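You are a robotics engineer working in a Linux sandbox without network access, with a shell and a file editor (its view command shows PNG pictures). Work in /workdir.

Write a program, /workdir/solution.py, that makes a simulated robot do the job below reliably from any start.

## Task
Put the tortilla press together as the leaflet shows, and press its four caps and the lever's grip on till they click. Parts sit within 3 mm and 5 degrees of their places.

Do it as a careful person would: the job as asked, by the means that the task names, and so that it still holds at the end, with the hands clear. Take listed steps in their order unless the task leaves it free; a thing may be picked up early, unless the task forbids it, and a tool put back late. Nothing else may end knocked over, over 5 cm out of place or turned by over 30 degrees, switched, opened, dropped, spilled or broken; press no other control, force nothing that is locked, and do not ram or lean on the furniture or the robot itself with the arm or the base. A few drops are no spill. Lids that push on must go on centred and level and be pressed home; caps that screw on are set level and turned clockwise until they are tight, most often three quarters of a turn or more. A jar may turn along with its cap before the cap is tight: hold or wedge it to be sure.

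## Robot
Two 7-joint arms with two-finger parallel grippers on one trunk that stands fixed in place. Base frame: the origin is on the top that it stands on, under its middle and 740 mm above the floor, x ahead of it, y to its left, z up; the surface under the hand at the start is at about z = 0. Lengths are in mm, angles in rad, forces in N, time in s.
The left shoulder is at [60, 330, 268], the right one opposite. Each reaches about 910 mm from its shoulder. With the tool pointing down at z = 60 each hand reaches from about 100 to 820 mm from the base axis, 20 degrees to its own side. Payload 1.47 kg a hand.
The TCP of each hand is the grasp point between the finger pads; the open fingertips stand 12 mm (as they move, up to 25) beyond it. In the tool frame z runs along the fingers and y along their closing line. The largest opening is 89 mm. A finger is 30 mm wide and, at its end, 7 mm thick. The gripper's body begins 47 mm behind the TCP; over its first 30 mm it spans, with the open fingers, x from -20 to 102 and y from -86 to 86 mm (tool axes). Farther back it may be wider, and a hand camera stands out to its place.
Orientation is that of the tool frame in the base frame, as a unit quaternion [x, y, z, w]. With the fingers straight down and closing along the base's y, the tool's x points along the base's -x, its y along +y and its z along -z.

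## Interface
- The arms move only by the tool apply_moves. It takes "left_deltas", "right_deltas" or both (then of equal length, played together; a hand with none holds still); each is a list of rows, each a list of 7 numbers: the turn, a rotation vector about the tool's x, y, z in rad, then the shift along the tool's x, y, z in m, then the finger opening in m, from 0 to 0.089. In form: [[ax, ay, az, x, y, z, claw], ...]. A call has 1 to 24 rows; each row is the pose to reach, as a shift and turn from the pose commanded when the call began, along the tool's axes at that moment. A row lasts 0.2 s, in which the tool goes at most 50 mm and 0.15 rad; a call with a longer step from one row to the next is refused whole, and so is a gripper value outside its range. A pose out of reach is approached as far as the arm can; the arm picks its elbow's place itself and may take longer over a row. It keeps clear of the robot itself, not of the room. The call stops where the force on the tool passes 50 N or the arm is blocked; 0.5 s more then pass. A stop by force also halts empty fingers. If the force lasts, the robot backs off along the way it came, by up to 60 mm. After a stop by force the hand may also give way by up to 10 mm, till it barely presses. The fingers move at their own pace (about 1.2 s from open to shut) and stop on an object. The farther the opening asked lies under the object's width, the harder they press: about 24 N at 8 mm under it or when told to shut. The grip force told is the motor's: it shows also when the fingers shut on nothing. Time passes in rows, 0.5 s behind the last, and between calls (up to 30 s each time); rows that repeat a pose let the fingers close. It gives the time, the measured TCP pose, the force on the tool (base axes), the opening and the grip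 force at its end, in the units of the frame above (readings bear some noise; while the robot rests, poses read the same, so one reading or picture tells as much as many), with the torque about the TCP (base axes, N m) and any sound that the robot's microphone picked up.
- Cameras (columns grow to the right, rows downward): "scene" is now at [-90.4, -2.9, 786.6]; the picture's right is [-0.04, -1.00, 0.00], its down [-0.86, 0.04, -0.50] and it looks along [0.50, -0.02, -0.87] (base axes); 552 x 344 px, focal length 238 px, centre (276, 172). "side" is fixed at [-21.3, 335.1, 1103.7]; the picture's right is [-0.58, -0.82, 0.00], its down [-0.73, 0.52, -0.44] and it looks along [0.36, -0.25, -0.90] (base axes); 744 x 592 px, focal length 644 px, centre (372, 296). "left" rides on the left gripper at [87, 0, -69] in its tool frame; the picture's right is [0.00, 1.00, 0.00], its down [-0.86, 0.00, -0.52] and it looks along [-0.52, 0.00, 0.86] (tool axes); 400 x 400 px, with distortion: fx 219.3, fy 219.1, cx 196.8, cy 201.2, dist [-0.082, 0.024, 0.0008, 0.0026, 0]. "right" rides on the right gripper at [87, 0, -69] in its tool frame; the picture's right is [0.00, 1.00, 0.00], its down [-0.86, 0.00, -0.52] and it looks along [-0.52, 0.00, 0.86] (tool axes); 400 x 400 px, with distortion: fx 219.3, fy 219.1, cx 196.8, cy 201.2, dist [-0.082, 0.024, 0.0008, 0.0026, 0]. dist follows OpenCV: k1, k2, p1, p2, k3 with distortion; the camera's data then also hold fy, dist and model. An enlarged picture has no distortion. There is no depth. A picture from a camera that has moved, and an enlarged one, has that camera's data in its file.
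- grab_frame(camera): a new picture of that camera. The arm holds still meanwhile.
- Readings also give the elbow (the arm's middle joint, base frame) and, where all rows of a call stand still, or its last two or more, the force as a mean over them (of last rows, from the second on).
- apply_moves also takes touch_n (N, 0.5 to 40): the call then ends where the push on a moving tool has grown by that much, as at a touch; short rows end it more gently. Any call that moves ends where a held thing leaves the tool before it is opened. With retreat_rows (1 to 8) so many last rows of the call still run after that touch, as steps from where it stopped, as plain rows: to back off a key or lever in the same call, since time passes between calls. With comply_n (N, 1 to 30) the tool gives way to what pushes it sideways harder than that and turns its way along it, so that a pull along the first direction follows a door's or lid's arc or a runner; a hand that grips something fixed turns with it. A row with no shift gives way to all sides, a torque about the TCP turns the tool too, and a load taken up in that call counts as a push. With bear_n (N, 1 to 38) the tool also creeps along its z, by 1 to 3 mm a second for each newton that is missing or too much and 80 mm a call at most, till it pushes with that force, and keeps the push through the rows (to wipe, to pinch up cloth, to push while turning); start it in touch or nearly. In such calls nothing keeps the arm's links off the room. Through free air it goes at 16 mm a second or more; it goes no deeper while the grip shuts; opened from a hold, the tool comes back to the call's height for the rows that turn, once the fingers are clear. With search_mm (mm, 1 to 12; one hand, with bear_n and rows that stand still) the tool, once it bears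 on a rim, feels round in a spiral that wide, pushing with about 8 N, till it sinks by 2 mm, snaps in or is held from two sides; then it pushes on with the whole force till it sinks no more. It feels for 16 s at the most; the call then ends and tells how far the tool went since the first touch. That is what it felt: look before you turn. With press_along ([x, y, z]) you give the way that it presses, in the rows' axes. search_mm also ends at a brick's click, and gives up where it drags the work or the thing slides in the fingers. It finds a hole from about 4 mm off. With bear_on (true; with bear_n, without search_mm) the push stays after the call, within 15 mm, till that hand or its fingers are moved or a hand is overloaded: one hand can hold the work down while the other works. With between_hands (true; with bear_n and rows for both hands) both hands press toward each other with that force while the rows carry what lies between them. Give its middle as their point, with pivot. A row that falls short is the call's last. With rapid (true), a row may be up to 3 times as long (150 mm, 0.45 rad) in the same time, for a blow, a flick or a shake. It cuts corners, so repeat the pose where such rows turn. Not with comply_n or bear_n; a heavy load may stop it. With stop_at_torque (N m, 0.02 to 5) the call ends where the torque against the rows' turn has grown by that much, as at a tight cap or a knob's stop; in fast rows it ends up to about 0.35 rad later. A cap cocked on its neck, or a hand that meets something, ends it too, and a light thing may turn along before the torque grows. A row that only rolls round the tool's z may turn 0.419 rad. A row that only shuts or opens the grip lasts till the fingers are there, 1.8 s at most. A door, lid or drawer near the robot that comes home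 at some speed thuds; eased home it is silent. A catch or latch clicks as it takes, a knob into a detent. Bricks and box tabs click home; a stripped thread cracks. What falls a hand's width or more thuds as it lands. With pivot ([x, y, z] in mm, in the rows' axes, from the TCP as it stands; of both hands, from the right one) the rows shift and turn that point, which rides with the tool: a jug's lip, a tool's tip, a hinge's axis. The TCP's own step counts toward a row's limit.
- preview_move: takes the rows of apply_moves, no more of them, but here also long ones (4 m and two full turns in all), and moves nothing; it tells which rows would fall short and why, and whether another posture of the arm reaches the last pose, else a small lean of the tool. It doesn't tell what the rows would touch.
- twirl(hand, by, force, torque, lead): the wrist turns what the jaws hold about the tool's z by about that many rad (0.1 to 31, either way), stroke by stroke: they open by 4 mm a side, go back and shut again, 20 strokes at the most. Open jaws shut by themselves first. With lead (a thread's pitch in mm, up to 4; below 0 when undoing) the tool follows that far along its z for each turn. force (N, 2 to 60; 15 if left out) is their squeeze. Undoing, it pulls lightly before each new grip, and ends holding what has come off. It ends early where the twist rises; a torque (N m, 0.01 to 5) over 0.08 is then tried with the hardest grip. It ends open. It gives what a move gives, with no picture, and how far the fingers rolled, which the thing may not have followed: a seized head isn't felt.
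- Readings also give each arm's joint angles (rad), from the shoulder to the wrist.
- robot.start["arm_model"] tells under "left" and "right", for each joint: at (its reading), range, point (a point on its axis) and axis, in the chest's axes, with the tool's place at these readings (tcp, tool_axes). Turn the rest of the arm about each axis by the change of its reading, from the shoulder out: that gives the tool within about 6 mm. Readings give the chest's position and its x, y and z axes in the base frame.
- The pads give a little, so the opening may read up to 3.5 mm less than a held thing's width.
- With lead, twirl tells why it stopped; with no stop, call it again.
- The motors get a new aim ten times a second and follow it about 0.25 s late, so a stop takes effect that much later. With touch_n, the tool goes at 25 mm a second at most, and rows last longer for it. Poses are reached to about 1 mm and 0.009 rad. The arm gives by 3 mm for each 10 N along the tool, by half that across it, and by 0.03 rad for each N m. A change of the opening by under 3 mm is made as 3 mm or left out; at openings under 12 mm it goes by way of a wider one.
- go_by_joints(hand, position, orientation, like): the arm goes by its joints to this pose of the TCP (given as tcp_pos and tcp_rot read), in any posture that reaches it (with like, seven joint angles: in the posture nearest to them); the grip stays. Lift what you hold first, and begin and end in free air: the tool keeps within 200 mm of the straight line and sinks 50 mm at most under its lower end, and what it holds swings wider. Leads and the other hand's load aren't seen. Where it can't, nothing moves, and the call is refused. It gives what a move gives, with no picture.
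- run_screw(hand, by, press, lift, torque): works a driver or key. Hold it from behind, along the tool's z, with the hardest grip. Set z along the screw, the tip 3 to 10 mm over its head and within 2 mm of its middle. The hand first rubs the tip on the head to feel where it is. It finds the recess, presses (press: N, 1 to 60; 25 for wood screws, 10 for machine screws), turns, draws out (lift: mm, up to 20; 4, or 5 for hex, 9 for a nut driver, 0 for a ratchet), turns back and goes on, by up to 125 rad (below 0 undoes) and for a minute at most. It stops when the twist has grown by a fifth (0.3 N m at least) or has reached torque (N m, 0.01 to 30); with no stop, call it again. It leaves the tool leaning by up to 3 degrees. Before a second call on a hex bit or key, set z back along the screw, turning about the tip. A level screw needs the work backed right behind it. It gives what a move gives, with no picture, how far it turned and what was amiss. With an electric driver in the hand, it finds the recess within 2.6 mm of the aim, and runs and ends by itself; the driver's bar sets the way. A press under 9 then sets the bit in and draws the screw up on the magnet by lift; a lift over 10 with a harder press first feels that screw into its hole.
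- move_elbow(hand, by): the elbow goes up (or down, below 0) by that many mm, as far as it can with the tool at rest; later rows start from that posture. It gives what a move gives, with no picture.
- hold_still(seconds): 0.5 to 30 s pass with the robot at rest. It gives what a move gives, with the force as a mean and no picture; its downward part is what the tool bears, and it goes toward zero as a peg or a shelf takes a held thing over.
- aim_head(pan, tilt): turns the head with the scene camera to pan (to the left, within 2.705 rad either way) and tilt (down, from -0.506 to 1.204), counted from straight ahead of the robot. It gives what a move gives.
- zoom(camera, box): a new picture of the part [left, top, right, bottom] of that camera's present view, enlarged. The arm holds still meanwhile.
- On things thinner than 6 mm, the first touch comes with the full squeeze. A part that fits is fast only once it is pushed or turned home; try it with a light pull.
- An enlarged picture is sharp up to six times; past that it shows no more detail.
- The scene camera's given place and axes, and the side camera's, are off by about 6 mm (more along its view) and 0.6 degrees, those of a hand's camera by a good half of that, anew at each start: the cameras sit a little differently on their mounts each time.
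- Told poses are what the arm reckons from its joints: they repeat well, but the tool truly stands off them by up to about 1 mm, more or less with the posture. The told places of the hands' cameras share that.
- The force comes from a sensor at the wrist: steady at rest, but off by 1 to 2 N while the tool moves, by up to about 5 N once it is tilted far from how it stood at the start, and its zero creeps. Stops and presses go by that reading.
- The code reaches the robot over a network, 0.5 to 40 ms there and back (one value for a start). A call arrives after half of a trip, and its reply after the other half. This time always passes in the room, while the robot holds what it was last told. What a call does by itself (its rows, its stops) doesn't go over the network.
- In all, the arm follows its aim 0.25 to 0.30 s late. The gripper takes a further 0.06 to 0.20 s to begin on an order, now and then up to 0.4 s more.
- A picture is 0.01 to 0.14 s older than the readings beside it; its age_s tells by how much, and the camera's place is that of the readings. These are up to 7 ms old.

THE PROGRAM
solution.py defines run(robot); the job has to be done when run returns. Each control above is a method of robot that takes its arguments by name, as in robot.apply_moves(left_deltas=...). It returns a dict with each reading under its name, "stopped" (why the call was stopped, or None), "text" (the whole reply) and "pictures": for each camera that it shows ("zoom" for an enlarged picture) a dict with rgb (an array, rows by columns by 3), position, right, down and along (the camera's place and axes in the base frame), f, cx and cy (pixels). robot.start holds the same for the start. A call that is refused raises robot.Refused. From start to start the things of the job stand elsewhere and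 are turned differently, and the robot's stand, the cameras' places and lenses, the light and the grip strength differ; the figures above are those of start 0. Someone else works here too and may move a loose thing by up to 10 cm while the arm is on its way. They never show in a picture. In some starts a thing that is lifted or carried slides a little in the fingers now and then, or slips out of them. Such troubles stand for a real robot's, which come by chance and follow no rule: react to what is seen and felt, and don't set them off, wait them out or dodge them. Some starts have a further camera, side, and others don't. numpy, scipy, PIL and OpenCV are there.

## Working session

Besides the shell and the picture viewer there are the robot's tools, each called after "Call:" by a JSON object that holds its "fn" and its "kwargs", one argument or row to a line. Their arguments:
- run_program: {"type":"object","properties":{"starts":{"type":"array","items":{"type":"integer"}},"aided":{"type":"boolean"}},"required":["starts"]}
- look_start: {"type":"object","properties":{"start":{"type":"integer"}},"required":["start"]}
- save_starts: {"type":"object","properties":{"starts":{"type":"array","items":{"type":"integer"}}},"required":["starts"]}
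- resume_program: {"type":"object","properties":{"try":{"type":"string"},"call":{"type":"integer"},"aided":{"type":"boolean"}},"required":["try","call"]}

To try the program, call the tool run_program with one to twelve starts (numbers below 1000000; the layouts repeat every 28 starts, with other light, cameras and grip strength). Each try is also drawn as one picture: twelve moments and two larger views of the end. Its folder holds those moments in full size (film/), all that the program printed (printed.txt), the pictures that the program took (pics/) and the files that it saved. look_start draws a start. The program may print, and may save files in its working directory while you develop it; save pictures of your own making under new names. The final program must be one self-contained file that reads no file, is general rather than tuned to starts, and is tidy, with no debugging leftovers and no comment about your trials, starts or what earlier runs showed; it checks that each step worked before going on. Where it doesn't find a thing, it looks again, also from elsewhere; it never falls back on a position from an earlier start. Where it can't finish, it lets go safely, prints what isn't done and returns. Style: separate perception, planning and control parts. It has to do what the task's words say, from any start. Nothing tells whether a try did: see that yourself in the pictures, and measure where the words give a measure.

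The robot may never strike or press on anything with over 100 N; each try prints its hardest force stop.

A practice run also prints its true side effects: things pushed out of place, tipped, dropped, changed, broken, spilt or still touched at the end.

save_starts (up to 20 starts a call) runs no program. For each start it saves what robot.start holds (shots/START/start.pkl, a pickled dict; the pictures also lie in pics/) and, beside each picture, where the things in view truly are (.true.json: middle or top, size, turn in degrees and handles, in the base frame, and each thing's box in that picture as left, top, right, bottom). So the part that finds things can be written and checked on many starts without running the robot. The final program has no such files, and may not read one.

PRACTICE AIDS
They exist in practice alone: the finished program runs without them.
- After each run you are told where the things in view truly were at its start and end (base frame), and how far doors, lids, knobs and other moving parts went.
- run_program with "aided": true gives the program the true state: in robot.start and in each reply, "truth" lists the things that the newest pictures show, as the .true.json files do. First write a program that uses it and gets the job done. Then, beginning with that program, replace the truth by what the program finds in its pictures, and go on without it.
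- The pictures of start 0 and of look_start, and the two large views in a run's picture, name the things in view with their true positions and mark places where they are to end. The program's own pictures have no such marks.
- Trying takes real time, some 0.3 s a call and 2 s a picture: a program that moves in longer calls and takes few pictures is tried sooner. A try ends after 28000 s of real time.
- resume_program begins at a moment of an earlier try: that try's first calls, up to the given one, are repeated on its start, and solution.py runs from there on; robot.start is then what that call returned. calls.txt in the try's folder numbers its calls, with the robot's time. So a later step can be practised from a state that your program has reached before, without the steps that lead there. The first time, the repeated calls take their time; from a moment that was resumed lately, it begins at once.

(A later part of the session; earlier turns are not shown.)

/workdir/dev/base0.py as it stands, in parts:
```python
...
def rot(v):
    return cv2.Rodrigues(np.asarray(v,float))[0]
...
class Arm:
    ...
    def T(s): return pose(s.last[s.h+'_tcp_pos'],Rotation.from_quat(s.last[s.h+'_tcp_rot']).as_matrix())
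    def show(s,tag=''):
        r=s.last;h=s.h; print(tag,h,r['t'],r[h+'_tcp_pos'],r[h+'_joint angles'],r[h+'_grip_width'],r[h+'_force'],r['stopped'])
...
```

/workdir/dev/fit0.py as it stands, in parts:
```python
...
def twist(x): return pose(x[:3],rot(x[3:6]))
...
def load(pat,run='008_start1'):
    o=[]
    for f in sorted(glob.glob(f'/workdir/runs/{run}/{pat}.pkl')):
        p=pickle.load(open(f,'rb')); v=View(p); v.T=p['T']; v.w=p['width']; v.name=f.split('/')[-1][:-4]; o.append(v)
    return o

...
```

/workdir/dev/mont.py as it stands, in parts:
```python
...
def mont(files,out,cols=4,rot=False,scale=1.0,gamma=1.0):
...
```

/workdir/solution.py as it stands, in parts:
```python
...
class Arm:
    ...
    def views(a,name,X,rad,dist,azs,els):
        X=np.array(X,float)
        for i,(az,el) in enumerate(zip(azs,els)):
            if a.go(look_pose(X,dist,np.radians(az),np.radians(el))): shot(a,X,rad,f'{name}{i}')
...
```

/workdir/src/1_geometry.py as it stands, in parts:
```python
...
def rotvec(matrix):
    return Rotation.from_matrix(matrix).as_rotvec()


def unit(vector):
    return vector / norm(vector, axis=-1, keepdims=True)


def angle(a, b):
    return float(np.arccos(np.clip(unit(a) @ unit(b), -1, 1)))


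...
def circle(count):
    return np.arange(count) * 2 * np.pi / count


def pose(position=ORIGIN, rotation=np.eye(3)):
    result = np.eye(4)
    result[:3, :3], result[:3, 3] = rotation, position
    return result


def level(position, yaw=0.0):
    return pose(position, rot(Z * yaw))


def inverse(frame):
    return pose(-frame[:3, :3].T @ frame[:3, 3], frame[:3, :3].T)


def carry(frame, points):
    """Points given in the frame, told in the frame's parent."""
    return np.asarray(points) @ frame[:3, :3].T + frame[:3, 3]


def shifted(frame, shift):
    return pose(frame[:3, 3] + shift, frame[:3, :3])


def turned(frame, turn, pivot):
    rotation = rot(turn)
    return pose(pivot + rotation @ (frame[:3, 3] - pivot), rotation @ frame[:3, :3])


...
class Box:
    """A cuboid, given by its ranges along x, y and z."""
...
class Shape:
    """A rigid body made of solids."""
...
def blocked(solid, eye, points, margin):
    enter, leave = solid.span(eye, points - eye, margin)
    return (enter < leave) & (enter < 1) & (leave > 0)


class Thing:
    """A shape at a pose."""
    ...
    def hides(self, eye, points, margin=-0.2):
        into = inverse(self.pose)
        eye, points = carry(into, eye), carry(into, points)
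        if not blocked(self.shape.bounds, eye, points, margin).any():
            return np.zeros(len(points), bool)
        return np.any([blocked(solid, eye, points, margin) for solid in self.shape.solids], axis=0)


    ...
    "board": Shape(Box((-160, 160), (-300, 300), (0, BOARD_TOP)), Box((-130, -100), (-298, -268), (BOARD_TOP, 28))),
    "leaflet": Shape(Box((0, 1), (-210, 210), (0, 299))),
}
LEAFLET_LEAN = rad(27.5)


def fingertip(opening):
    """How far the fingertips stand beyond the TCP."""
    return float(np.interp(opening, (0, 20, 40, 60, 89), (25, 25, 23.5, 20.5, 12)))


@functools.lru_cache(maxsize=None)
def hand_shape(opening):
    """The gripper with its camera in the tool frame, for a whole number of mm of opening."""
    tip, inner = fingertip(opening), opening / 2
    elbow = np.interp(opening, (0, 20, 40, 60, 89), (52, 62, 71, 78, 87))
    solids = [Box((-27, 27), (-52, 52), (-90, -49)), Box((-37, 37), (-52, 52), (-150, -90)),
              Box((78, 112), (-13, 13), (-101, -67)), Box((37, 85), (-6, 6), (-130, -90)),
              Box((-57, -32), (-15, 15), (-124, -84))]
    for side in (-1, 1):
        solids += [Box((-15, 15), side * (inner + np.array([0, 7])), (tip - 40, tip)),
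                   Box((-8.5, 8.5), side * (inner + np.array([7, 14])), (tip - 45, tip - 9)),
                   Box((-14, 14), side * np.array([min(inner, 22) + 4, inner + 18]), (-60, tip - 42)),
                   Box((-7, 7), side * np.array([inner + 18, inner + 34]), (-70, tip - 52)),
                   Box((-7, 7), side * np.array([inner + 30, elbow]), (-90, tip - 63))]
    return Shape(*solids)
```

```bash
cd /workdir && cat dev/base0.py && cat dev/armfit.py | head -80 && ls runs runs/008_start1 | head -100
```

```text
import numpy as np, cv2, pickle
from scipy.spatial.transform import Rotation
def rot(v):
    return cv2.Rodrigues(np.asarray(v,float))[0]
def rotvec(R):
    return Rotation.from_matrix(R).as_rotvec()
def pose(p=(0,0,0),R=None):
    T=np.eye(4); T[:3,3]=p
    if R is not None: T[:3,:3]=R
    return T
def down(yaw=0.,tilt=0.):
    return rot([0,0,yaw])@rot([0,tilt,0])@np.diag([-1.,1,-1])
class Kin:
    def __init__(s,start,h):
        m=start['arm_model'][h]; c=np.array(start['chest position']); A=np.array(start['chest axes']).T
        s.rng=np.array(m['range']); s.pt=np.array(m['point'])@A.T+c; s.ax=np.array(m['axis'])@A.T
        s.ax/=np.linalg.norm(s.ax,axis=1)[:,None]
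        s.T0=pose(A@np.array(m['tcp'])+c,Rotation.from_matrix(A@np.array(m['tool_axes']).T).as_matrix())
        s.T0,s.pt,s.ax=s.fk(-np.array(m['at'])); s.sg=np.sign(s.ax[0,2])
    def fk(s,q):
        R=np.eye(3); t=np.zeros(3); P=[];A=[]
        for i in range(7):
            P.append(R@s.pt[i]+t); A.append(R@s.ax[i])
            Ri=rot(s.ax[i]*q[i]); t=t+R@(s.pt[i]-Ri@s.pt[i]); R=R@Ri
        return pose(t,R)@s.T0,np.array(P),np.array(A)
    def ik(s,T,q0=None):
        if q0 is None:
            d=T[:3,3]-250*T[:3,2]-s.pt[0]; q0=[s.sg*np.arctan2(d[1],d[0]),0,0,2.1,0,1.0,0]
        q=np.array(q0,float); w=np.array([1,1,0,1,1,1,1.])
        q[6]+=s.sg*rotvec(s.fk(q)[0][:3,:3].T@T[:3,:3])[2]
        for it in range(100):
            F,P,A=s.fk(q); t=F[:3,3]
            e=np.r_[(T[:3,3]-t)/300,rotvec(T[:3,:3]@F[:3,:3].T)]
            if np.linalg.norm(e)<1e-4: break
            J=np.r_[np.cross(A,t-P).T/300,A.T]*w
            d=w*(J.T@np.linalg.solve(J@J.T+1e-3*np.eye(6),e)); q=q+d*min(1,0.3/np.abs(d).max())
        else: return None
        q[6]=(q[6]+np.pi)%(2*np.pi)-np.pi
        if (q<s.rng[:,0]+0.05).any() or (q>s.rng[:,1]-0.05).any() or abs(q[6])>2.75: return None
        return q
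def look_pose(target,dist,az,el,roll=0):
    "tool pose whose camera sits at dist from target, looking along azimuth az, el below the horizon; target 12deg above axis"
    v=np.array([np.cos(az)*np.cos(el),np.sin(az)*np.cos(el),-np.sin(el)])
    R=down(az,el-np.radians(59+10)); R=rot(v*roll)@R
    return pose(np.array(target)-v*dist-R@np.array([87,0,-69.]),R)
class Arm:
    def __init__(s,robot,h): s.r=robot; s.h=h; s.K=Kin(robot.start,h); s.last=robot.start; s.g=89
    @property
    def T(s): return pose(s.last[s.h+'_tcp_pos'],Rotation.from_quat(s.last[s.h+'_tcp_rot']).as_matrix())
    def show(s,tag=''):
        r=s.last;h=s.h; print(tag,h,r['t'],r[h+'_tcp_pos'],r[h+'_joint angles'],r[h+'_grip_width'],r[h+'_force'],r['stopped'])
    def go(s,T):
        q=s.K.ik(T)
        if q is None: print('no ik',T[:3,3].round()); return False
        try: s.last=s.r.go_by_joints(hand=s.h,position=list(T[:3,3]),orientation=list(Rotation.from_matrix(T[:3,:3]).as_quat()),like=list(q))
        except s.r.Refused as e: print('refused',e); return False
        print('   like',q.round(2)); s.show('go'); return True
    def move(s,T,g=None,step=45,hold=0,**kw):
        g=s.g=s.g if g is None else g
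        D=np.linalg.inv(s.T)@T; d=D[:3,3]; rv=rotvec(D[:3,:3])
        n=max(1,int(np.ceil(max(np.linalg.norm(d)/step,np.linalg.norm(rv)/0.14))))
        rows=[list(rv*min(i+1,n)/n)+list(d*min(i+1,n)/n/1000)+[g/1000] for i in range(n+hold)]
        s.last=s.r.apply_moves(**{s.h+'_deltas':rows},**kw); s.show('mv'); return s.last
    def grip(s,g):
        s.g=g; s.last=s.r.apply_moves(**{s.h+'_deltas':[[0,0,0,0,0,0,g/1000]]}); s.show('grip'); return s.last
def save(name,pic,**kw):
    pickle.dump(dict(pic,**kw),open(name+'.pkl','wb'))
def proj(p,X):
    c=np.array(X,float)-p['position']; z=c@p['along']; x=c@p['right']/z; y=c@p['down']/z
    k=p.get('dist',np.zeros(5)); r2=x*x+y*y; d=1+k[0]*r2+k[1]*r2*r2
    return p['cx']+p['f']*x*d, p['cy']+p['f']*y*d
def handcam(a):
    T=a.T; return dict(position=T[:3,3]+T[:3,:3]@[87,0,-69.],right=T[:3,1],down=T[:3,:3]@[-.856,0,-.517],along=T[:3,:3]@[-.517,0,.856],f=219.3,cx=197,cy=201,dist=[-.082,.024])
def shot(a,X,rad,name):
    p=handcam(a); u,v=proj(p,X); half=int(np.clip(219*rad/np.linalg.norm(X-p['position']),34,199))
    u=int(np.clip(u,half,400-half)); v=int(np.clip(v,half,400-half))
    r=a.r.zoom(camera=a.h,box=[u-half,v-half,u+half,v+half])
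    save(name,r['pictures']['zoom'],T=a.T,hand=a.h,truth=r.get('truth'),width=a.last[a.h+'_grip_width']); return r
import pickle,numpy as np,cv2,sys
from scipy.spatial.transform import Rotation as Rot
exec(open('dev/kin.py').read())
# link index (frame after joint i), a, b, radius ; zero config relative to shoulder
CAPS=[(-1,(0,0,-268),(0,0,-110),55),
(0,(0,0,-110),(0,0,0),50),(0,(0,0,0),(0,30,0),52),
(1,(0,30,0),(0,85,0),50),(1,(0,85,0),(0,70,110),42),(1,(0,60,115),(0,0,135),46),(1,(0,0,135),(0,0,200),46),
(2,(0,0,200),(52,0,293),46),(2,(52,10,293),(52,-30,293),46),
(3,(52,-30,293),(52,-85,293),46),(3,(52,-85,293),(-10,-60,390),40),(3,(-10,-60,390),(-25,0,420),42),(3,(-25,0,420),(-25,0,480),42),
(4,(-25,0,480),(-25,60,560),38),(4,(-25,60,560),(-25,65,635),36),
(5,(-25,40,635),(-25,-10,635),42),(5,(-25,0,635),(-101,0,635),44),(5,(-101,0,625),(-101,0,720),44),
]
def frames(K,q):
    R=np.eye(3);t=np.zeros(3);out=[]
    _,_,P0,A0=K.fk(np.zeros(7))
    for i in range(7):
        Ri=Rot.from_rotvec(A0[i]*q[i]).as_matrix(); t=t+R@(P0[i]-Ri@P0[i]); R=R@Ri; out.append((R,t))
    out.append((np.eye(3),np.zeros(3)))
    return out,P0[0]
def spheres(K,q):
    F,S=frames(K,q);o=[]
    for l,a,b,r in CAPS:
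        for s in np.linspace(0,1,6):
            o.append((F[l][0]@(S+np.array(a)*(1-s)+np.array(b)*s)+F[l][1],r,l))
    return o
def overlay(d,p,qs,sc=1):
    im=cv2.resize(p['rgb'][:,:,::-1],None,fx=sc,fy=sc); 
    for h,q in qs.items():
        K=Kin(d,h); m=np.zeros(im.shape[:2],'u1')
        for c,r,l in spheres(K,q):
            u=np.random.RandomState(0).randn(200,3); u/=np.linalg.norm(u,axis=1)[:,None]
            X=c+r*u-p['position']; z=X@p['along']
            if z.min()<20: continue
            uv=np.c_[p['cx']+p['f']*(X@p['right'])/z,p['cy']+p['f']*(X@p['down'])/z]*sc
            cv2.fillConvexPoly(m,cv2.convexHull(uv.astype('i4')),255)
        cs,_=cv2.findContours(m,cv2.RETR_LIST,cv2.CHAIN_APPROX_NONE); cv2.drawContours(im,cs,-1,(0,0,255),1)
    return im
if __name__=='__main__':
    from mont import mont
    ims=[]
    for s,c in ((0,'side'),(1,'side'),(18,'scene'),(17,'scene')):
        d=pickle.load(open(f'shots/{s}/start.pkl','rb'))
        ims.append(overlay(d,d['pictures'][c],{h:d[h+'_joint angles'] for h in('left','right')},1 if c=='side' else 1.35))
    mont(ims,'dev/v.png',2)
    d=pickle.load(open(f'shots/1/start.pkl','rb')); K=Kin(d,'right')
    for q in ([0.532,-0.728,-0.471,2.187,-0.305,1.627,-2.988],[0.883,-0.764,-0.44,2.304,-0.367,1.534,-2.908],[0.878,-0.754,-0.475,2.452,-0.412,1.396,-2.899],[1.813,-0.408,-1.883,2.576,-0.953,0.586,-2.756]):
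        c,r,l=min(spheres(K,q),key=lambda s:s[0][1]-s[1]); print(c,r,l,c[1]-r)
runs:
003_start1
004_start1
005_start1
006_start1
007_start1
008_start1

runs/008_start1:
base0.pkl
base1.pkl
base2.pkl
base3.pkl
base4.pkl
baser0.pkl
baser1.pkl
baser2.pkl
baser3.pkl
block0.pkl
block1.pkl
block2.pkl
calls.txt
cap0.pkl
cap1.pkl
cap2.pkl
film
film.png
fing0.pkl
fing20.pkl
fing40.pkl
fing60.pkl
fing89.pkl
grip0.pkl
grip1.pkl
grip2.pkl
gx0.pkl
gx20.pkl
gx40.pkl
gx60.pkl
gx89.pkl
gy0.pkl
gy89.pkl
hub0.pkl
hub1.pkl
leaf0.pkl
leaf1.pkl
leaf2.pkl
leaf3.pkl
lever0.pkl
lever1.pkl
lever2.pkl
park.pkl
peg0.pkl
peg1.pkl
peg2.pkl
pics
pin0.pkl
pin1.pkl
pin2.pkl
printed.txt
short0.pkl
short1.pkl
short2.pkl
solution.py
tall0.pkl
tall1.pkl
tall2.pkl
tall3.pkl
```

View /workdir/start0/pics/000_side.png

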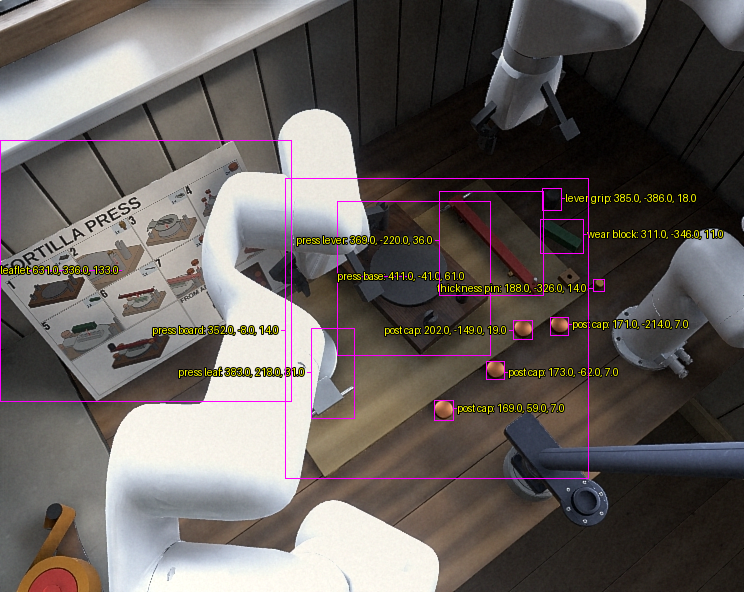

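```bash
cd /workdir && cat dev/mont.py && python3 - <<'E'
import pickle,glob,numpy as np
np.set_printoptions(precision=4,suppress=True)
for n in ['base0','base1','base2','base3','base4','short0','peg0','leaf0','leaf1','baser0','baser1','baser2','tall0','pin0','cap0']:
    p=pickle.load(open(f'runs/008_start1/{n}.pkl','rb')); T=p['T']
    R=T[:3,:3]
    print(n,p['hand'],(R.T@(np.array(p['position'])-T[:3,3])).round(2),R.T@np.array(p['along']),R.T@np.array(p['right']),round(p['f'],1),p['cx'],p['cy'])
print(p.keys())
E
head -14 dev/tab.txt
```

```text
import cv2,numpy as np,sys
def mont(files,out,cols=4,rot=False,scale=1.0,gamma=1.0):
    ims=[]
    for f in files:
        im=cv2.imread(f) if isinstance(f,str) else f
        if im is None: continue
        if rot: im=cv2.rotate(im,cv2.ROTATE_180)
        if gamma!=1: im=(255*(im/255.)**gamma).astype(np.uint8)
        if scale!=1: im=cv2.resize(im,None,fx=scale,fy=scale,interpolation=cv2.INTER_CUBIC if scale>1 else cv2.INTER_AREA)
        ims.append(im)
    h=max(i.shape[0] for i in ims); w=max(i.shape[1] for i in ims)
    rows=(len(ims)+cols-1)//cols
    o=np.zeros((rows*h,cols*w,3),np.uint8)
    for k,im in enumerate(ims):
        o[k//cols*h:k//cols*h+im.shape[0],k%cols*w:k%cols*w+im.shape[1]]=im
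    cv2.imwrite(out,o)
if __name__=='__main__':
    import argparse
    a=argparse.ArgumentParser(); a.add_argument('f',nargs='+'); a.add_argument('-o',default='/workdir/dev/v.png'); a.add_argument('-c',type=int,default=4); a.add_argument('-r',action='store_true'); a.add_argument('-s',type=float,default=1); a.add_argument('-g',type=float,default=1)
    a=a.parse_args(); mont(a.f,a.o,a.c,a.r,a.s,a.g)
base0 left [ 87.41  -0.79 -69.67] [-0.5195 -0.0005  0.8545] [0.0001 1.     0.0007] 423.1 202.9 281.0
base1 left [ 85.89  -0.09 -70.29] [-0.5163  0.0015  0.8565] [-0.0012  1.     -0.0026] 423.1 200.9 283.0
base2 left [ 86.63   0.9  -70.07] [-0.516  -0.001   0.8565] [-0.0012  1.      0.0005] 423.1 202.9 283.0
base3 left [ 87.12   0.33 -69.99] [-0.517  -0.0015  0.856 ] [-0.0001  1.      0.0016] 423.1 202.9 281.0
base4 left [ 87.18  -0.44 -70.16] [-0.5186 -0.0004  0.8551] [0.     1.     0.0004] 423.1 200.9 283.0
short0 left [ 87.04  -0.65 -69.92] [-0.5182 -0.0003  0.8553] [-0.      1.      0.0002] 702.2 203.5 329.5
peg0 left [ 85.54   0.02 -69.43] [-0.5172 -0.0007  0.8557] [-0.0012  1.      0.0001] 1106.9 199.7 400.8
leaf0 left [ 86.55  -0.56 -69.95] [-0.5176  0.0004  0.8557] [-0.0011  0.9999 -0.0012] 467.9 200.6 291.0
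leaf1 left [ 87.32   0.07 -69.85] [-0.5185 -0.0029  0.855 ] [-0.0009  1.      0.003 ] 473.7 203.0 289.7
baser0 right [ 86.92   0.87 -70.07] [-0.5189 -0.0004  0.8548] [-0.0001  1.      0.0005] 423.1 202.9 281.0
baser1 right [ 86.2    0.05 -70.49] [-0.5168 -0.0004  0.8561] [0.0005 1.     0.0008] 423.1 202.9 283.0
baser2 right [ 86.78  -0.62 -70.35] [-0.516   0.0001  0.8565] [0.0006 1.     0.0001] 423.1 200.9 283.0
tall0 right [ 86.76   0.64 -70.54] [-0.5178  0.0023  0.8555] [ 0.0003  1.     -0.0024] 702.2 200.2 332.9
pin0 right [ 86.1   -0.7  -70.31] [-0.5165 -0.0015  0.8563] [-0.0019  1.      0.0007] 1269.8 205.3 435.7
cap0 right [ 85.48  -0.5  -70.11] [-0.5153  0.0001  0.857 ] [0.0003 1.     0.0001] 1271.4 199.4 430.1
dict_keys(['position', 'right', 'down', 'along', 'f', 'cx', 'cy', 'age_s', 'rgb', 'T', 'hand', 'truth', 'width'])
--- 0 ['scene', 'right', 'left', 'side'] [366.1, 138.8, 318.1] [406.3, -221.3, 320.4] [0.1, -0.1, 268.1] [-0.042, 1.045]
   press base     [411.0, -41.0, 61.0] [265.0, 170.0, 98.0] 5.0 0 [12.0, 110.0] 
   thickness pin  [188.0, -326.0, 14.0] [16.0, 16.0, 27.0] -86.0 0 [0.0, 27.0] 
   press leaf     [383.0, 218.0, 31.0] [202.0, 144.0, 18.0] 0.0 0 [22.0, 40.0] 
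   wear block     [311.0, -346.0, 11.0] [80.0, 22.0, 22.0] -164.0 0 [0.0, 22.0] 
   press lever    [369.0, -220.0, 36.0] [254.0, 82.0, 32.0] 0.0 0 [20.0, 52.0] 
   post cap       [171.0, -214.0, 7.0] [31.0, 31.0, 14.0] -81.0 0 [0.0, 14.0] 
   post cap       [202.0, -149.0, 19.0] [31.0, 31.0, 14.0] -109.0 0 [12.0, 26.0] 
   post cap       [173.0, -62.0, 7.0] [31.0, 31.0, 14.0] 99.0 0 [0.0, 14.0] 
   post cap       [169.0, 59.0, 7.0] [31.0, 31.0, 14.0] 119.0 0 [0.0, 14.0] 
   lever grip     [385.0, -386.0, 18.0] [32.0, 32.0, 36.0] -17.0 0 [0.0, 36.0] 
   press board    [352.0, -8.0, 14.0] [600.0, 320.0, 28.0] -90.0 0 [0.0, 28.0] 
   leaflet        [631.0, 336.0, 133.0] [420.0, 193.0, 265.0] -90.0 0 [0.0, 265.0] 
--- 1 ['scene', 'right', 'left', 'side'] [371.0, 277.6, 345.7] [385.8, -67.8, 322.2] [-0.0, -0.1, 268.1] [0.14, 1.073]
```

```bash
cd /workdir && python3 - <<'E'
import pickle,glob,numpy as np,cv2
from scipy.spatial.transform import Rotation as Ro
np.set_printoptions(precision=2,suppress=True)
import os
for h in ('left','right'):
  L=[]
  for f in sorted(glob.glob('runs/008_start1/*.pkl')):
    p=pickle.load(open(f,'rb'))
    if 'T' not in p or p.get('hand')!=h: continue
    T=p['T'];R=T[:3,:3]
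    Rc=np.c_[p['right'],p['down'],p['along']]
    L.append((os.path.basename(f),T,Rc,np.array(p['position'])))
  m=np.mean([T[:3,:3].T@(c-T[:3,3]) for _,T,_,c in L],0)
  Rm=Ro.from_matrix([T[:3,:3].T@Rc for _,T,Rc,c in L]).mean().as_matrix()
  print(h,m)
  for n,T,Rc,c in L[:18]:
    print(n,T[:3,3].round(),c-T[:3,3]-T[:3,:3]@[86.7,0,-69.9],1000*Ro.from_matrix(Rc@(T[:3,:3]@Rm).T).as_rotvec())
E
grep -n "go left" runs/008_start1/printed.txt | head -5; sed -n 1,60p dev/fit0.py
```

```text
left [ 86.75   0.01 -69.91]
base0.pkl [345.  79. 294.] [-0.72 -0.79 -0.22] [-0.34 -2.44  0.81]
base1.pkl [376. 106. 294.] [-0.23 -0.79  0.38] [ 0.79 -3.06 -0.6 ]
base2.pkl [357.  78. 296.] [-0.11 -0.9   0.16] [ 0.23 -1.63 -0.49]
base3.pkl [372.  10. 286.] [-0.33 -0.43  0.03] [-0.49 -1.35  0.32]
base4.pkl [276.  -2. 260.] [-0.14 -0.69  0.04] [ 0.62 -1.24  0.58]
leaf0.pkl [387. 312. 228.] [-0.41 -0.42  0.04] [ 0.54 -1.32 -0.61]
leaf1.pkl [354. 267. 219.] [-0.36 -0.48 -0.2 ] [-0.14 -2.79 -0.78]
leaf2.pkl [359. 322. 227.] [-0.06 -1.09 -0.27] [ 0.24 -1.33 -0.74]
leaf3.pkl [382. 214. 197.] [-0.47 -0.38 -0.01] [-0.07 -2.72 -1.62]
peg0.pkl [ 262. -106.  171.] [-0.19 -1.21 -0.29] [ 0.13 -0.29 -0.46]
peg1.pkl [ 274. -120.  171.] [-0.62 -0.65  0.03] [-0.12 -2.48  0.41]
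peg2.pkl [ 294. -120.  167.] [-0.36 -0.64  0.01] [ 0.61 -2.63  0.18]
short0.pkl [320. 161. 209.] [-0.09 -0.73 -0.09] [ 0.19 -0.94  0.64]
short1.pkl [372. 180. 220.] [-0.4  -0.42 -0.19] [ 1.26 -3.08 -0.04]
short2.pkl [372. 124. 209.] [-0.09 -0.7   0.08] [ 0.35 -0.18 -0.31]
right [ 86.57  -0.02 -70.22]
baser0.pkl [345.  79. 295.] [-0.22  0.87  0.18] [-0.39 -2.2   0.19]
baser1.pkl [377.  52. 295.] [-0.14  0.5   0.59] [-0.15 -0.78  0.81]
baser2.pkl [357.  79. 296.] [-0.01  0.62  0.46] [-0.05 -1.17  0.78]
baser3.pkl [372. 106. 294.] [-0.24  1.1   0.3 ] [ 0.24 -1.81 -0.72]
block0.pkl [ 344. -289.  143.] [-0.23  0.93  0.17] [ 0.43 -0.89 -1.71]
block1.pkl [ 326. -249.  147.] [-0.25  0.82  0.21] [ 1.2  -0.11  0.47]
block2.pkl [ 347. -257.  147.] [-0.53  0.79  0.13] [ 0.58 -0.59 -0.77]
cap0.pkl [255. -59. 132.] [-0.64  0.95  0.69] [-0.78 -1.89  0.47]
cap1.pkl [219.  -5. 132.] [-0.48  0.19  0.22] [ 1.22 -2.45 -0.2 ]
cap2.pkl [227. -39. 138.] [-0.28  0.78  0.56] [ 1.21 -2.09  0.38]
grip0.pkl [481. 113. 175.] [-0.31  0.99  0.28] [ 1.08 -2.42  0.61]
grip1.pkl [499.  60. 165.] [-0.34  1.14  0.61] [ 0.16 -2.01  0.39]
grip2.pkl [515.  88. 172.] [-0.4   0.75  0.18] [ 0.21 -1.32 -0.73]
hub0.pkl [ 445. -108.  162.] [-0.31  0.8   0.11] [-0.07 -1.88 -0.62]
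hub1.pkl [ 480. -133.  166.] [-0.57  0.75  0.27] [ 0.27 -2.19 -0.15]
lever0.pkl [ 351. -110.  256.] [-0.37  0.91  0.23] [ 0.65 -2.01 -0.41]
lever1.pkl [ 369. -178.  249.] [-0.12  0.79  0.39] [-0.64 -1.09  1.21]
lever2.pkl [ 350. -120.  256.] [0.13 0.84 0.57] [ 0.94 -0.07  0.81]
4:go left 10.8 [300.1, 329.8, 519.9] [0.002, -0.552, -0.002, 1.662, 0.002, 2.03, 1.576] 88.9 [0.0, 0.0, -0.1] None
20:go left 38.6 [345.1, 78.7, 294.2] [0.724, -0.321, -0.007, 2.173, 0.009, 1.306, -2.428] 88.9 [0.1, 0.0, 0.0] None
22:go left 44.4 [376.5, 105.5, 294.5] [0.548, -0.3, 0.068, 2.154, 0.007, 1.295, 2.005] 88.9 [0.2, 0.1, 0.1] None
24:go left 46.6 [357.2, 78.4, 295.5] [0.791, -0.415, -0.014, 2.292, -0.154, 1.133, 0.833] 88.9 [0.1, 0.2, -0.1] None
26:go left 49.1 [371.7, 10.5, 285.8] [0.869, -0.012, -0.017, 1.871, -0.103, 1.403, -0.7] 88.9 [0.2, 0.3, 0.1] None
import numpy as np, cv2, pickle, glob
from scipy.spatial.transform import Rotation
exec(open('/workdir/dev/base0.py').read().split('class Kin')[0])
def apply(T,P): return np.asarray(P)@T[:3,:3].T+T[:3,3]
def inv(T): return pose(-T[:3,:3].T@T[:3,3],T[:3,:3].T)
def twist(x): return pose(x[:3],rot(x[3:6]))
class Box:
    def __init__(s,lo,hi): s.lo=np.array(lo,float); s.hi=np.array(hi,float)
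    def span(s,o,d,shrink):
        with np.errstate(divide='ignore',invalid='ignore'):
            a=(s.lo+shrink-o)/d; b=(s.hi-shrink-o)/d
        return np.minimum(a,b).max(1),np.maximum(a,b).min(1)
    def edges(s,eye,n):
        P=[];Tn=[]
        for k in range(3):
            i,j=(k+1)%3,(k+2)%3; m=n[k]
            for a in (s.lo[i],s.hi[i]):
                for b in (s.lo[j],s.hi[j]):
                    p=np.zeros((m,3)); p[:,i]=a; p[:,j]=b; p[:,k]=s.lo[k]+(s.hi[k]-s.lo[k])*(np.arange(m)+.5)/m
                    P.append(p); Tn.append(np.tile(np.eye(3)[k],(m,1)))
        return np.vstack(P),np.vstack(Tn)
    def counts(s,step): return np.clip((s.hi-s.lo)/step,2,40).astype(int)
class Cyl:
    def __init__(s,c,r,lo,hi,axis=2,slot=0,depth=0,hole=False,top=False): s.top=top; s.c=np.array(c,float); s.r=r; s.lo=lo; s.hi=hi; s.k=axis; s.ij=[a for a in range(3) if a!=axis]; s.slot=slot; s.depth=depth; s.hole=hole
    def span(s,o,d,shrink):
        if s.hole: return np.ones(len(d)),np.zeros(len(d))
        oc=o[s.ij]-s.c; dd=d[:,s.ij]; A=(dd**2).sum(1)+1e-12; B=dd@oc; D=B*B-A*(oc@oc-(s.r-shrink)**2); rt=np.sqrt(np.maximum(D,0))
        with np.errstate(divide='ignore',invalid='ignore'):
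            a=(s.lo+shrink-o[s.k])/d[:,s.k]; b=(s.hi-shrink-o[s.k])/d[:,s.k]
        return np.maximum((-B-rt)/A,np.minimum(a,b)),np.where(D>0,np.minimum((-B+rt)/A,np.maximum(a,b)),-1)
    def counts(s,step): return int(np.clip(6.28*s.r/step,24,90)),int(np.clip((s.hi-s.lo)/step,2,20))
    def edges(s,eye,n):
        P=[];Tn=[]
        def add(xy,h,t):
            p=np.zeros((len(xy),3)); p[:,s.ij]=xy+s.c; p[:,s.k]=h; P.append(p); Tn.append(t)
        a=(np.arange(n[0])+.5)*2*np.pi/n[0]; u=np.c_[np.cos(a),np.sin(a)]; t=np.zeros((n[0],3)); t[:,s.ij]=np.c_[-u[:,1],u[:,0]]
        k=np.abs(u[:,0])>(0.55 if s.slot or s.depth else -1)
        add(u[k]*s.r,s.hi,t[k])
        if not s.hole and not s.top:
            add(u*s.r,s.lo,t)
            e=eye[s.ij]-s.c; m=n[1]
            for sg in (1,-1):
                b=np.arctan2(e[1],e[0])+sg*np.arccos(min(1,s.r/np.linalg.norm(e)))
                add(np.tile([np.cos(b)*s.r,np.sin(b)*s.r],(m,1)),s.lo+(s.hi-s.depth-s.lo)*(np.arange(m)+.5)/m,np.tile(np.eye(3)[s.k],(m,1)))
        if s.slot:
            for sg in (1,-1): add(np.c_[np.full(7,sg*s.slot/2),np.linspace(-.7,.7,7)*s.r],s.hi,np.tile([0,1.,0],(7,1)))
        return np.vstack(P),np.vstack(Tn)
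def visible(solids,eye,P):
    ok=np.ones(len(P),bool)
    for s in solids:
        a,b=s.span(eye,P-eye,0.12); ok&=~((a<b)&(a<1)&(b>0))
    return ok
class View:
    def __init__(s,p):
        s.rgb=p['rgb']; s.f=p['f']; s.c=np.array([p['cx'],p['cy']]); s.hand=p.get('hand')
        s.told=pose(p['position'],Rotation.from_matrix(np.c_[p['right'],p['down'],p['along']]).as_matrix())
        s.im=cv2.GaussianBlur(s.rgb.astype('f4'),(0,0),0.7)
    def project(s,C,P):
        X=(P-C[:3,3])@C[:3,:3]; x=X[:,:2]/X[:,2:]; e=EX.get(s.hand,np.zeros(4)); x=x*(1+e[0]*.003+e[1]*.01*(x**2).sum(1,keepdims=True)); return s.f*x+s.c-PIX+e[2:4]
    def search(s,uv,n,reach):
```

```bash
cd /workdir && cat > src/2_perception.py <<'E'
# ======================================================================================
# Perception: laying the shapes over the edges in pictures
# ======================================================================================

DIRECTIONS = 12     # edge directions told apart in a coarse search
CHANCE = 0.4        # share of an outline that meets some edge anywhere


class View:
    """An enlarged picture, its camera's pose, and the robot's own parts that stand before it."""

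    def __init__(self, picture, frame=None, screens=()):
        axes = np.column_stack([picture[name] for name in ("right", "down", "along")])
        self.pose = pose(picture["position"], rot(rotvec(axes))) if frame is None else frame
        self.rgb, self.screens = np.asarray(picture["rgb"], np.float32), list(screens)
        self.focal, self.middle = picture["f"], np.array([picture["cx"], picture["cy"]]) - 0.5
        self.size = np.array(self.rgb.shape[1::-1])

    @property
    def eye(self):
        return self.pose[:3, 3]

    @functools.cached_property
    def slopes(self):
        return slopes(self.rgb, 1.0)

    def depth(self, points):
        return (points - self.eye) @ self.pose[:3, 2]

    def project(self, points):
        own = carry(inverse(self.pose), points)
        return self.focal * own[..., :2] / np.maximum(own[..., 2:], 1) + self.middle

    def shows(self, points, border=3):
        pixels = self.project(points)
        return ((pixels > border) & (pixels < self.size - 1 - border)).all(-1)

    def on_level(self, pixels, height):
        """The points at this height that the pixels show."""
        flat = (np.asarray(pixels) - self.middle) / self.focal
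        rays = np.concatenate([flat, np.ones_like(flat[..., :1])], -1) @ self.pose[:3, :3].T
        return self.eye + rays * (height - self.eye[2]) / rays[..., 2:]


def sample(image, pixels):
    pixels = np.asarray(pixels, np.float32)
    return cv2.remap(image, pixels[..., 0], pixels[..., 1], cv2.INTER_LINEAR, borderMode=cv2.BORDER_REPLICATE)


def slopes(rgb, blur):
    """Each colour's slope along the rows and down the columns, in units of the picture's grain."""
    smooth = cv2.GaussianBlur(rgb, (0, 0), blur)
    light = np.sqrt(cv2.GaussianBlur(rgb.mean(2), (0, 0), 6)[..., None] + 15)
    grey = smooth.mean(2, keepdims=True)
    tinted = grey + 2 * (smooth - grey)
    both = np.array([cv2.Sobel(tinted, -1, *order) / light for order in ((1, 0), (0, 1))])
    return both / max(np.median(np.sqrt((both ** 2).sum((0, 3)))), 0.25)


def edge_strength(by_column, by_row, cosine, sine):
    """How much steeper the picture is across a direction than along it."""
    return norm(by_column * cosine + by_row * sine, axis=-1) - norm(by_row * cosine - by_column * sine, axis=-1)


def belief(strength):
    square = np.maximum(strength, 0) ** 2
    return square / (square + 4)


class Outline:
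    """The points of a thing's edges that a view should show, and the edges' normals in the picture."""

    def __init__(self, thing, view, others=()):
        self.view, self.step = view, float(np.clip(thing.shape.radius / 20, 1.0, 3.0))
        eye, solids = carry(inverse(thing.pose), view.eye), thing.shape.solids
        edges = [(np.full(len(points), index), points, directions) for index, solid in enumerate(solids)
                 for points, directions in solid.edges(eye, self.step)]
        owner, own, directions = (np.concatenate(column) for column in zip(*edges))
        points = carry(thing.pose, own)
        seen = view.shows(points)
        for index, solid in enumerate(solids):
            seen &= (owner == index) | ~blocked(solid, eye, own, -0.2)
        for screen, margin in [(other, -0.5) for other in others] + [(own_part, 1.5) for own_part in view.screens]:
            seen[seen] = ~screen.hides(view.eye, points[seen], margin)
        self.points, self.pixels = points[seen], view.project(points[seen])
        self.across = unit(np.cross(self.points - view.eye, directions[seen] @ thing.pose[:3, :3].T) + 1e-9)
        normals = self.across @ view.pose[:3, :2]
        self.normals = unit(normals)
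        self.mm_per_pixel = view.depth(self.points) / view.focal * norm(normals, axis=1) ** 2 / norm(normals, axis=1)

    def find_edges(self, reach):
        """For each point, how many mm off the best edge within reach lies, and the belief in it."""
        if not len(self.points):
            return np.zeros(0), np.zeros(0)
        count = int(np.ceil(reach / np.median(self.mm_per_pixel))) + 1
        ticks = np.arange(-count, count + 1)
        lines = self.pixels[:, None] + ticks[:, None] * self.normals[:, None]
        along = 1.5 * self.normals[:, None, ::-1] * [1, -1]
        by_column, by_row = (sum(sample(slope, lines + side * along) for side in (-1, 0, 1)) / 3
                             for slope in self.view.slopes)
        strength = edge_strength(by_column, by_row, *self.normals.T[:, :, None, None])
        before, here, after = strength[:, :-2], strength[:, 1:-1], strength[:, 2:]
        peaks = np.where((here >= before) & (here > after), np.maximum(here, 0), 0)
        best = np.argmax(np.sqrt(peaks) * np.exp(-(ticks[1:-1] / count) ** 2), axis=1)
        before, here, after, peak = (column[np.arange(len(best)), best] for column in (before, here, after, peaks))
        fraction = np.clip((after - before) / np.maximum(2 * (2 * here - before - after), 1e-6), -0.5, 0.5)
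        return (ticks[1:-1][best] + fraction) * self.mm_per_pixel, belief(peak)


def twist_between(start, end, pivot):
    """The shift of the pivot (a point of the frames) and the turn that lead from start to end."""
    return np.r_[carry(end, pivot) - carry(start, pivot), rotvec(end[:3, :3] @ start[:3, :3].T)]


def twisted(frame, twist, pivot):
    return shifted(turned(frame, twist[3:], carry(frame, pivot)), twist[:3])


def leeway(shifts, turns, axes=np.eye(3)):
    """The weights of a guess that may be off by these mm along and degrees about the axes."""
    both = np.kron(np.eye(2), axes)
    return both @ np.diag(np.r_[shifts, rad(turns)] ** -2.0) @ both.T


FREE = leeway((10, 10, 10), (20, 20, 20))
MOUNT_LEEWAY = leeway((3, 3, 5), (0.5, 0.5, 0.5))


def edge_equations(outline, reach, pivot):
    """The outline's misses, their weights, and how they change with a twist of the thing and of the camera."""
    misses, beliefs = outline.find_edges(reach)
    weights = beliefs / (1 + (misses / (0.4 * reach)) ** 2) ** 2 * outline.step / (4 * max(0.3 * reach, 0.4) ** 2)
    own, across = carry(inverse(outline.view.pose), outline.points), outline.across @ outline.view.pose[:3, :3]
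    by_thing = np.c_[outline.across, np.cross(outline.points - pivot, outline.across)]
    return misses, weights, np.c_[by_thing, -across, -np.cross(own, across)]


def fit(guess, views, prior=FREE, others=(), reaches=(2.5, 1.5, 1.0, 0.7, 0.7), calibrate=False):
    """Moves the guess till its outline lies on the edges in the views. With calibrate the views'
    camera is moved on its mount as well, and the change of the mount is given with the thing."""
    thing, pivot, mount = guess, guess.shape.centre, np.eye(4)
    free = 12 if calibrate else 6
    for reach in reaches:
        equations = [edge_equations(Outline(thing, view, others), reach, thing.centre) for view in views]
        misses, weights, slope = (np.concatenate(column) for column in zip(*equations))
        normal, right = slope.T @ (slope * weights[:, None]), slope.T @ (weights * misses)
        for part, weight, off in ((slice(0, 6), prior, twist_between(guess.pose, thing.pose, pivot)),
                                  (slice(6, 12), MOUNT_LEEWAY, twist_between(np.eye(4), mount, ORIGIN))):
            normal[part, part] += weight
            right[part] -= weight @ off
        step = np.linalg.solve(normal[:free, :free], right[:free])
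        thing = thing.at(twisted(thing.pose, step[:6], pivot))
        if calibrate:
            change = twisted(np.eye(4), step[6:], ORIGIN)
            mount = mount @ change
            for view in views:
                view.pose = view.pose @ change
    return (thing, mount) if calibrate else thing


def agreement(thing, views, others=(), within=0.6):
    """The share of the thing's outline that lies on edges, and by how many mm that beats chance."""
    found = length = 0.0
    for view in views:
        outline = Outline(thing, view, others)
        misses, beliefs = outline.find_edges(1.5 * within)
        found += outline.step * (beliefs * np.exp(-(misses / within) ** 4)).sum()
        length += outline.step * len(beliefs)
    return found / max(length, 20), found - CHANCE * length


def edge_maps(view, shrink, pad):
    """For each direction, the belief in an edge at or beside each pixel of the shrunk picture."""
    small = cv2.resize(view.rgb, None, fx=1 / shrink, fy=1 / shrink, interpolation=cv2.INTER_AREA)
    by_column, by_row = slopes(small, 0.6)
    maps = [belief(edge_strength(by_column, by_row, np.cos(turn), np.sin(turn)) / 1.5)
            for turn in circle(DIRECTIONS) / 2]
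    maps = [0.3 * own + 0.7 * cv2.dilate(own, np.ones((3, 3))) - CHANCE for own in maps]
    return np.pad(np.array(maps, np.float32), ((0, 0), (pad, pad), (pad, pad)))


def match(guesses, views, shifts, grain, others=()):
    """Tries each guess at each of the shifts, with pixels `grain` mm wide.
    Gives the guesses, each at its best shift, and the best of them first."""
    centre, scores = guesses[0].centre, np.zeros((len(guesses), len(shifts)))
    for view in views:
        shrink = max(1.0, grain * view.focal / view.depth(centre))
        moves = np.round((view.project(centre + shifts) - view.project(centre)) / shrink).astype(int)
        maps = edge_maps(view, shrink, pad := np.abs(moves).max() + 1)
        moves, move_of_shift = np.unique(moves[:, 1] * maps.shape[2] + moves[:, 0], return_inverse=True)
        for index, guess in enumerate(guesses):
            outline = Outline(guess, view, others)
            columns, rows = ((outline.pixels + 0.5) / shrink).astype(int).T + pad
            turns = np.round(np.arctan2(*outline.normals.T[::-1]) / np.pi * DIRECTIONS).astype(int) % DIRECTIONS
            places = np.ravel_multi_index((turns, rows, columns), maps.shape)
            scores[index] += maps.ravel()[places[:, None] + moves].sum(0)[move_of_shift]
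    return [guesses[index].at(shifted(guesses[index].pose, shifts[scores[index].argmax()]))
            for index in np.argsort(-scores.max(1))]


def grid(*reaches, step):
    """Shifts along x, y and z, up to the reaches either way."""
    ticks = [np.arange(-round(reach / step), round(reach / step) + 1) * step for reach in reaches]
    return np.stack(np.meshgrid(*ticks), -1).reshape(-1, 3).astype(float)
E
sed -i 's| \* norm(normals, axis=1) \*\* 2 / norm(normals, axis=1)| * norm(normals, axis=1)|' src/2_perception.py
cat > dev/lib.py <<'E'
# loads the sources into the caller's globals
import glob,pickle,sys,time
for _f in sorted(glob.glob('/workdir/src/[0-9]*.py')): exec(compile(open(_f).read(),_f,'exec'))
exec(open('/workdir/dev/common.py').read())
sys.path.insert(0,'/workdir/dev')
from mont import mont
np.set_printoptions(precision=2,suppress=True,linewidth=160)
E
cat > dev/common.py <<'E'
KIND={'press base':'base','thickness pin':'pin','press leaf':'leaf','wear block':'block','press lever':'lever','post cap':'cap','lever grip':'grip','press board':'board','leaflet':'leaflet'}
def from_truth(t):
    k=KIND[t['name']]; c=np.array(t['centre'],float); yaw=rad(t['yaw']); sh=SHAPES[k]
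    if k=='leaflet':
        return Thing(k,pose([c[0]-96,c[1],0],rot(Y*LEAFLET_LEAN)))
    if k=='board': return Thing(k,level(c*[1,1,0],yaw+np.pi/2))
    R=rot(Z*yaw); m=sh.centre.copy()
    if k=='base': m[2]=49
    return Thing(k,pose(c-R@m,R))
def tell(t):
    R=t.pose[:3,:3]; return '%s c%s yaw %.1f tilt %.1f@%.0f'%(t.kind,t.centre.round(1),np.degrees(np.arctan2(R[1,0],R[0,0])),np.degrees(angle(R[:,2],Z)),np.degrees(np.arctan2(R[1,2],R[0,2])))
def draw(view,things,others=(),gamma=.7,scale=1):
    im=(255*(view.rgb[:,:,::-1]/255)**gamma).astype('u1'); im=np.ascontiguousarray(cv2.resize(im,None,fx=scale,fy=scale,interpolation=cv2.INTER_AREA if scale<1 else cv2.INTER_CUBIC))
    for t in things:
        o=Outline(t,view,[x for x in others if x is not t]); m,b=o.find_edges(.9)
        for (u,v),g in zip((o.pixels+.5)*scale,b*np.exp(-(m/.6)**4)): cv2.circle(im,(int(u),int(v)),0,(0,255,0) if g>.5 else (255,0,255),-1)
    return im
E
cat > dev/t1.py <<'E'
exec(open('/workdir/dev/lib.py').read())
def load(n,mode,M=None):
    p=pickle.load(open(f'/workdir/runs/008_start1/{n}.pkl','rb'))
    v=View(p,screens=[Thing('hand',p['T'],hand_shape(89))])
    if mode=='tcp':
        a=np.array([-.5175,0,.8557]); v.pose=p['T']@pose([86.7,0,-70],np.c_[Y,np.cross(a,Y),a])
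    if M is not None: v.pose=v.pose@M
    return v,p
tr=pickle.load(open('/workdir/shots/1/start.pkl','rb'))
import json
truth=json.load(open('/workdir/shots/1/pics/000_scene.true.json')) if False else load('base0','c')[1]['truth']
T={}
for t in truth: T.setdefault(KIND[t['name']],from_truth(t))
print(tell(T['base']))
MM={}
for mode in ('cam','tcp'):
  for names in ([f'base{i}' for i in range(5)],[f'baser{i}' for i in range(4)]):
    vs=[load(n,mode)[0] for n in names]; t0=time.time()
    b,M=fit(T['base'],vs,leeway((10,10,1),(1,1,5)),reaches=(8,6,4,3,2,1.5,1,1,.7,.7),calibrate=True)
    MM[mode,names[0]]=M
    print(mode,tell(b),M[:3,3],np.degrees(rotvec(M[:3,:3])),np.array([agreement(b,[v])[0] for v in vs]),round(time.time()-t0,2))
    print('   ',[ (fit(b,[v],leeway((3,3,.01),(.01,.01,1))).centre-b.centre)[:2] for v in vs])
mont([draw(v,[b]) for v in vs[:3]],'/workdir/dev/v.png',3)
E
python3 dev/t1.py
```

```text
base c[372.   79.   62.5] yaw -90.0 tilt 0.0@0
cam base c[372.   79.   62.5] yaw -90.0 tilt 0.0@0 [0. 0. 0.] [0. 0. 0.] [0. 0. 0. 0. 0.] 0.22
    [array([0., 0.]), array([0., 0.]), array([0., 0.]), array([0., 0.]), array([0., 0.])]
cam base c[372.   79.   62.5] yaw -90.0 tilt 0.0@0 [0. 0. 0.] [0. 0. 0.] [0. 0. 0. 0.] 0.16
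    [array([0., 0.]), array([0., 0.]), array([0., 0.]), array([0., 0.])]
tcp base c[372.   79.   62.5] yaw -90.0 tilt 0.0@0 [0. 0. 0.] [0. 0. 0.] [0. 0. 0. 0. 0.] 0.22
    [array([0., 0.]), array([0., 0.]), array([0., 0.]), array([0., 0.]), array([0., 0.])]
tcp base c[372.   79.   62.5] yaw -90.0 tilt 0.0@0 [0. 0. 0.] [0. 0. 0.] [0. 0. 0. 0.] 0.17
    [array([0., 0.]), array([0., 0.]), array([0., 0.]), array([0., 0.])]
```

```bash
cd /workdir && python3 - <<'E'
s=open('src/1_geometry.py').read()
i=s.index('@functools.lru_cache(maxsize=None)\ndef hand_shape')
s=s[:i]+'''@functools.lru_cache(maxsize=None)
def finger_shape(opening):
    """The fingers and their links in the tool frame, for a whole number of mm of opening."""
    tip, inner = fingertip(opening), opening / 2
    elbow = np.interp(opening, (0, 20, 40, 60, 89), (52, 62, 71, 78, 87))
    return Shape(*[solid for side in (-1, 1) for solid in (
        Box((-15, 15), side * (inner + np.array([0, 7])), (tip - 40, tip)),
        Box((-8.5, 8.5), side * (inner + np.array([7, 14])), (tip - 45, tip - 9)),
        Box((-14, 14), side * np.array([min(inner, 22) + 4, inner + 18]), (-60, tip - 42)),
        Box((-7, 7), side * np.array([inner + 18, inner + 34]), (-70, tip - 52)),
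        Box((-7, 7), side * np.array([inner + 30, elbow]), (-90, tip - 63)))])


def fingers(tool, opening):
    return Thing("fingers", tool, finger_shape(int(round(opening))))
'''
s=s.replace('''    "leaflet": Shape(Box((0, 1), (-210, 210), (0, 299))),
''','''    "leaflet": Shape(Box((0, 1), (-210, 210), (0, 299))),
    "hand": Shape(Box((-27, 27), (-52, 52), (-90, -49)), Box((-37, 37), (-52, 52), (-150, -90)),
                  Box((78, 112), (-13, 13), (-101, -67)), Box((37, 85), (-6, 6), (-130, -90)),
                  Box((-57, -32), (-15, 15), (-124, -84))),
''')
open('src/1_geometry.py','w').write(s)
E
sed -i "s/Thing('hand',p\['T'\],hand_shape(89))/fingers(p['T'],89)/" dev/t1.py && python3 dev/t1.py
```

```text
base c[372.   79.   62.5] yaw -90.0 tilt 0.0@0
cam base c[372.1  80.5  64.6] yaw -91.0 tilt 0.7@-87 [ 0.44  0.31 -2.94] [ 0.01 -0.81  1.01] [0.47 0.51 0.66 0.63 0.41] 0.41
    [array([-0.21,  0.32]), array([0.14, 0.15]), array([-0.16, -0.01]), array([-0.16, -0.06]), array([ 0.43, -0.52])]
cam base c[372.3  80.2  64.3] yaw -90.5 tilt 0.2@-74 [0.74 0.97 5.52] [0.34 0.13 0.29] [0.54 0.56 0.64 0.5 ] 0.31
    [array([0.01, 0.09]), array([ 0.04, -0.01]), array([ 0.05, -0.  ]), array([-0.13, -0.1 ])]
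tcp base c[371.9  81.1  64.1] yaw -91.5 tilt 0.7@-77 [ 1.44 -0.04 -2.39] [ 0.03 -1.06  1.46] [0.4  0.51 0.67 0.62 0.47] 0.39
    [array([-0.12,  0.72]), array([0.05, 0.23]), array([-0.13, -0.03]), array([-0.17, -0.06]), array([ 0.46, -0.47])]
tcp base c[372.   79.7  63.6] yaw -90.3 tilt 0.1@-34 [0.78 1.82 6.18] [0.56 0.18 0.09] [0.5  0.54 0.63 0.48] 0.31
    [array([-0.25,  0.1 ]), array([0.14, 0.06]), array([ 0.04, -0.02]), array([-0.09, -0.23])]
```

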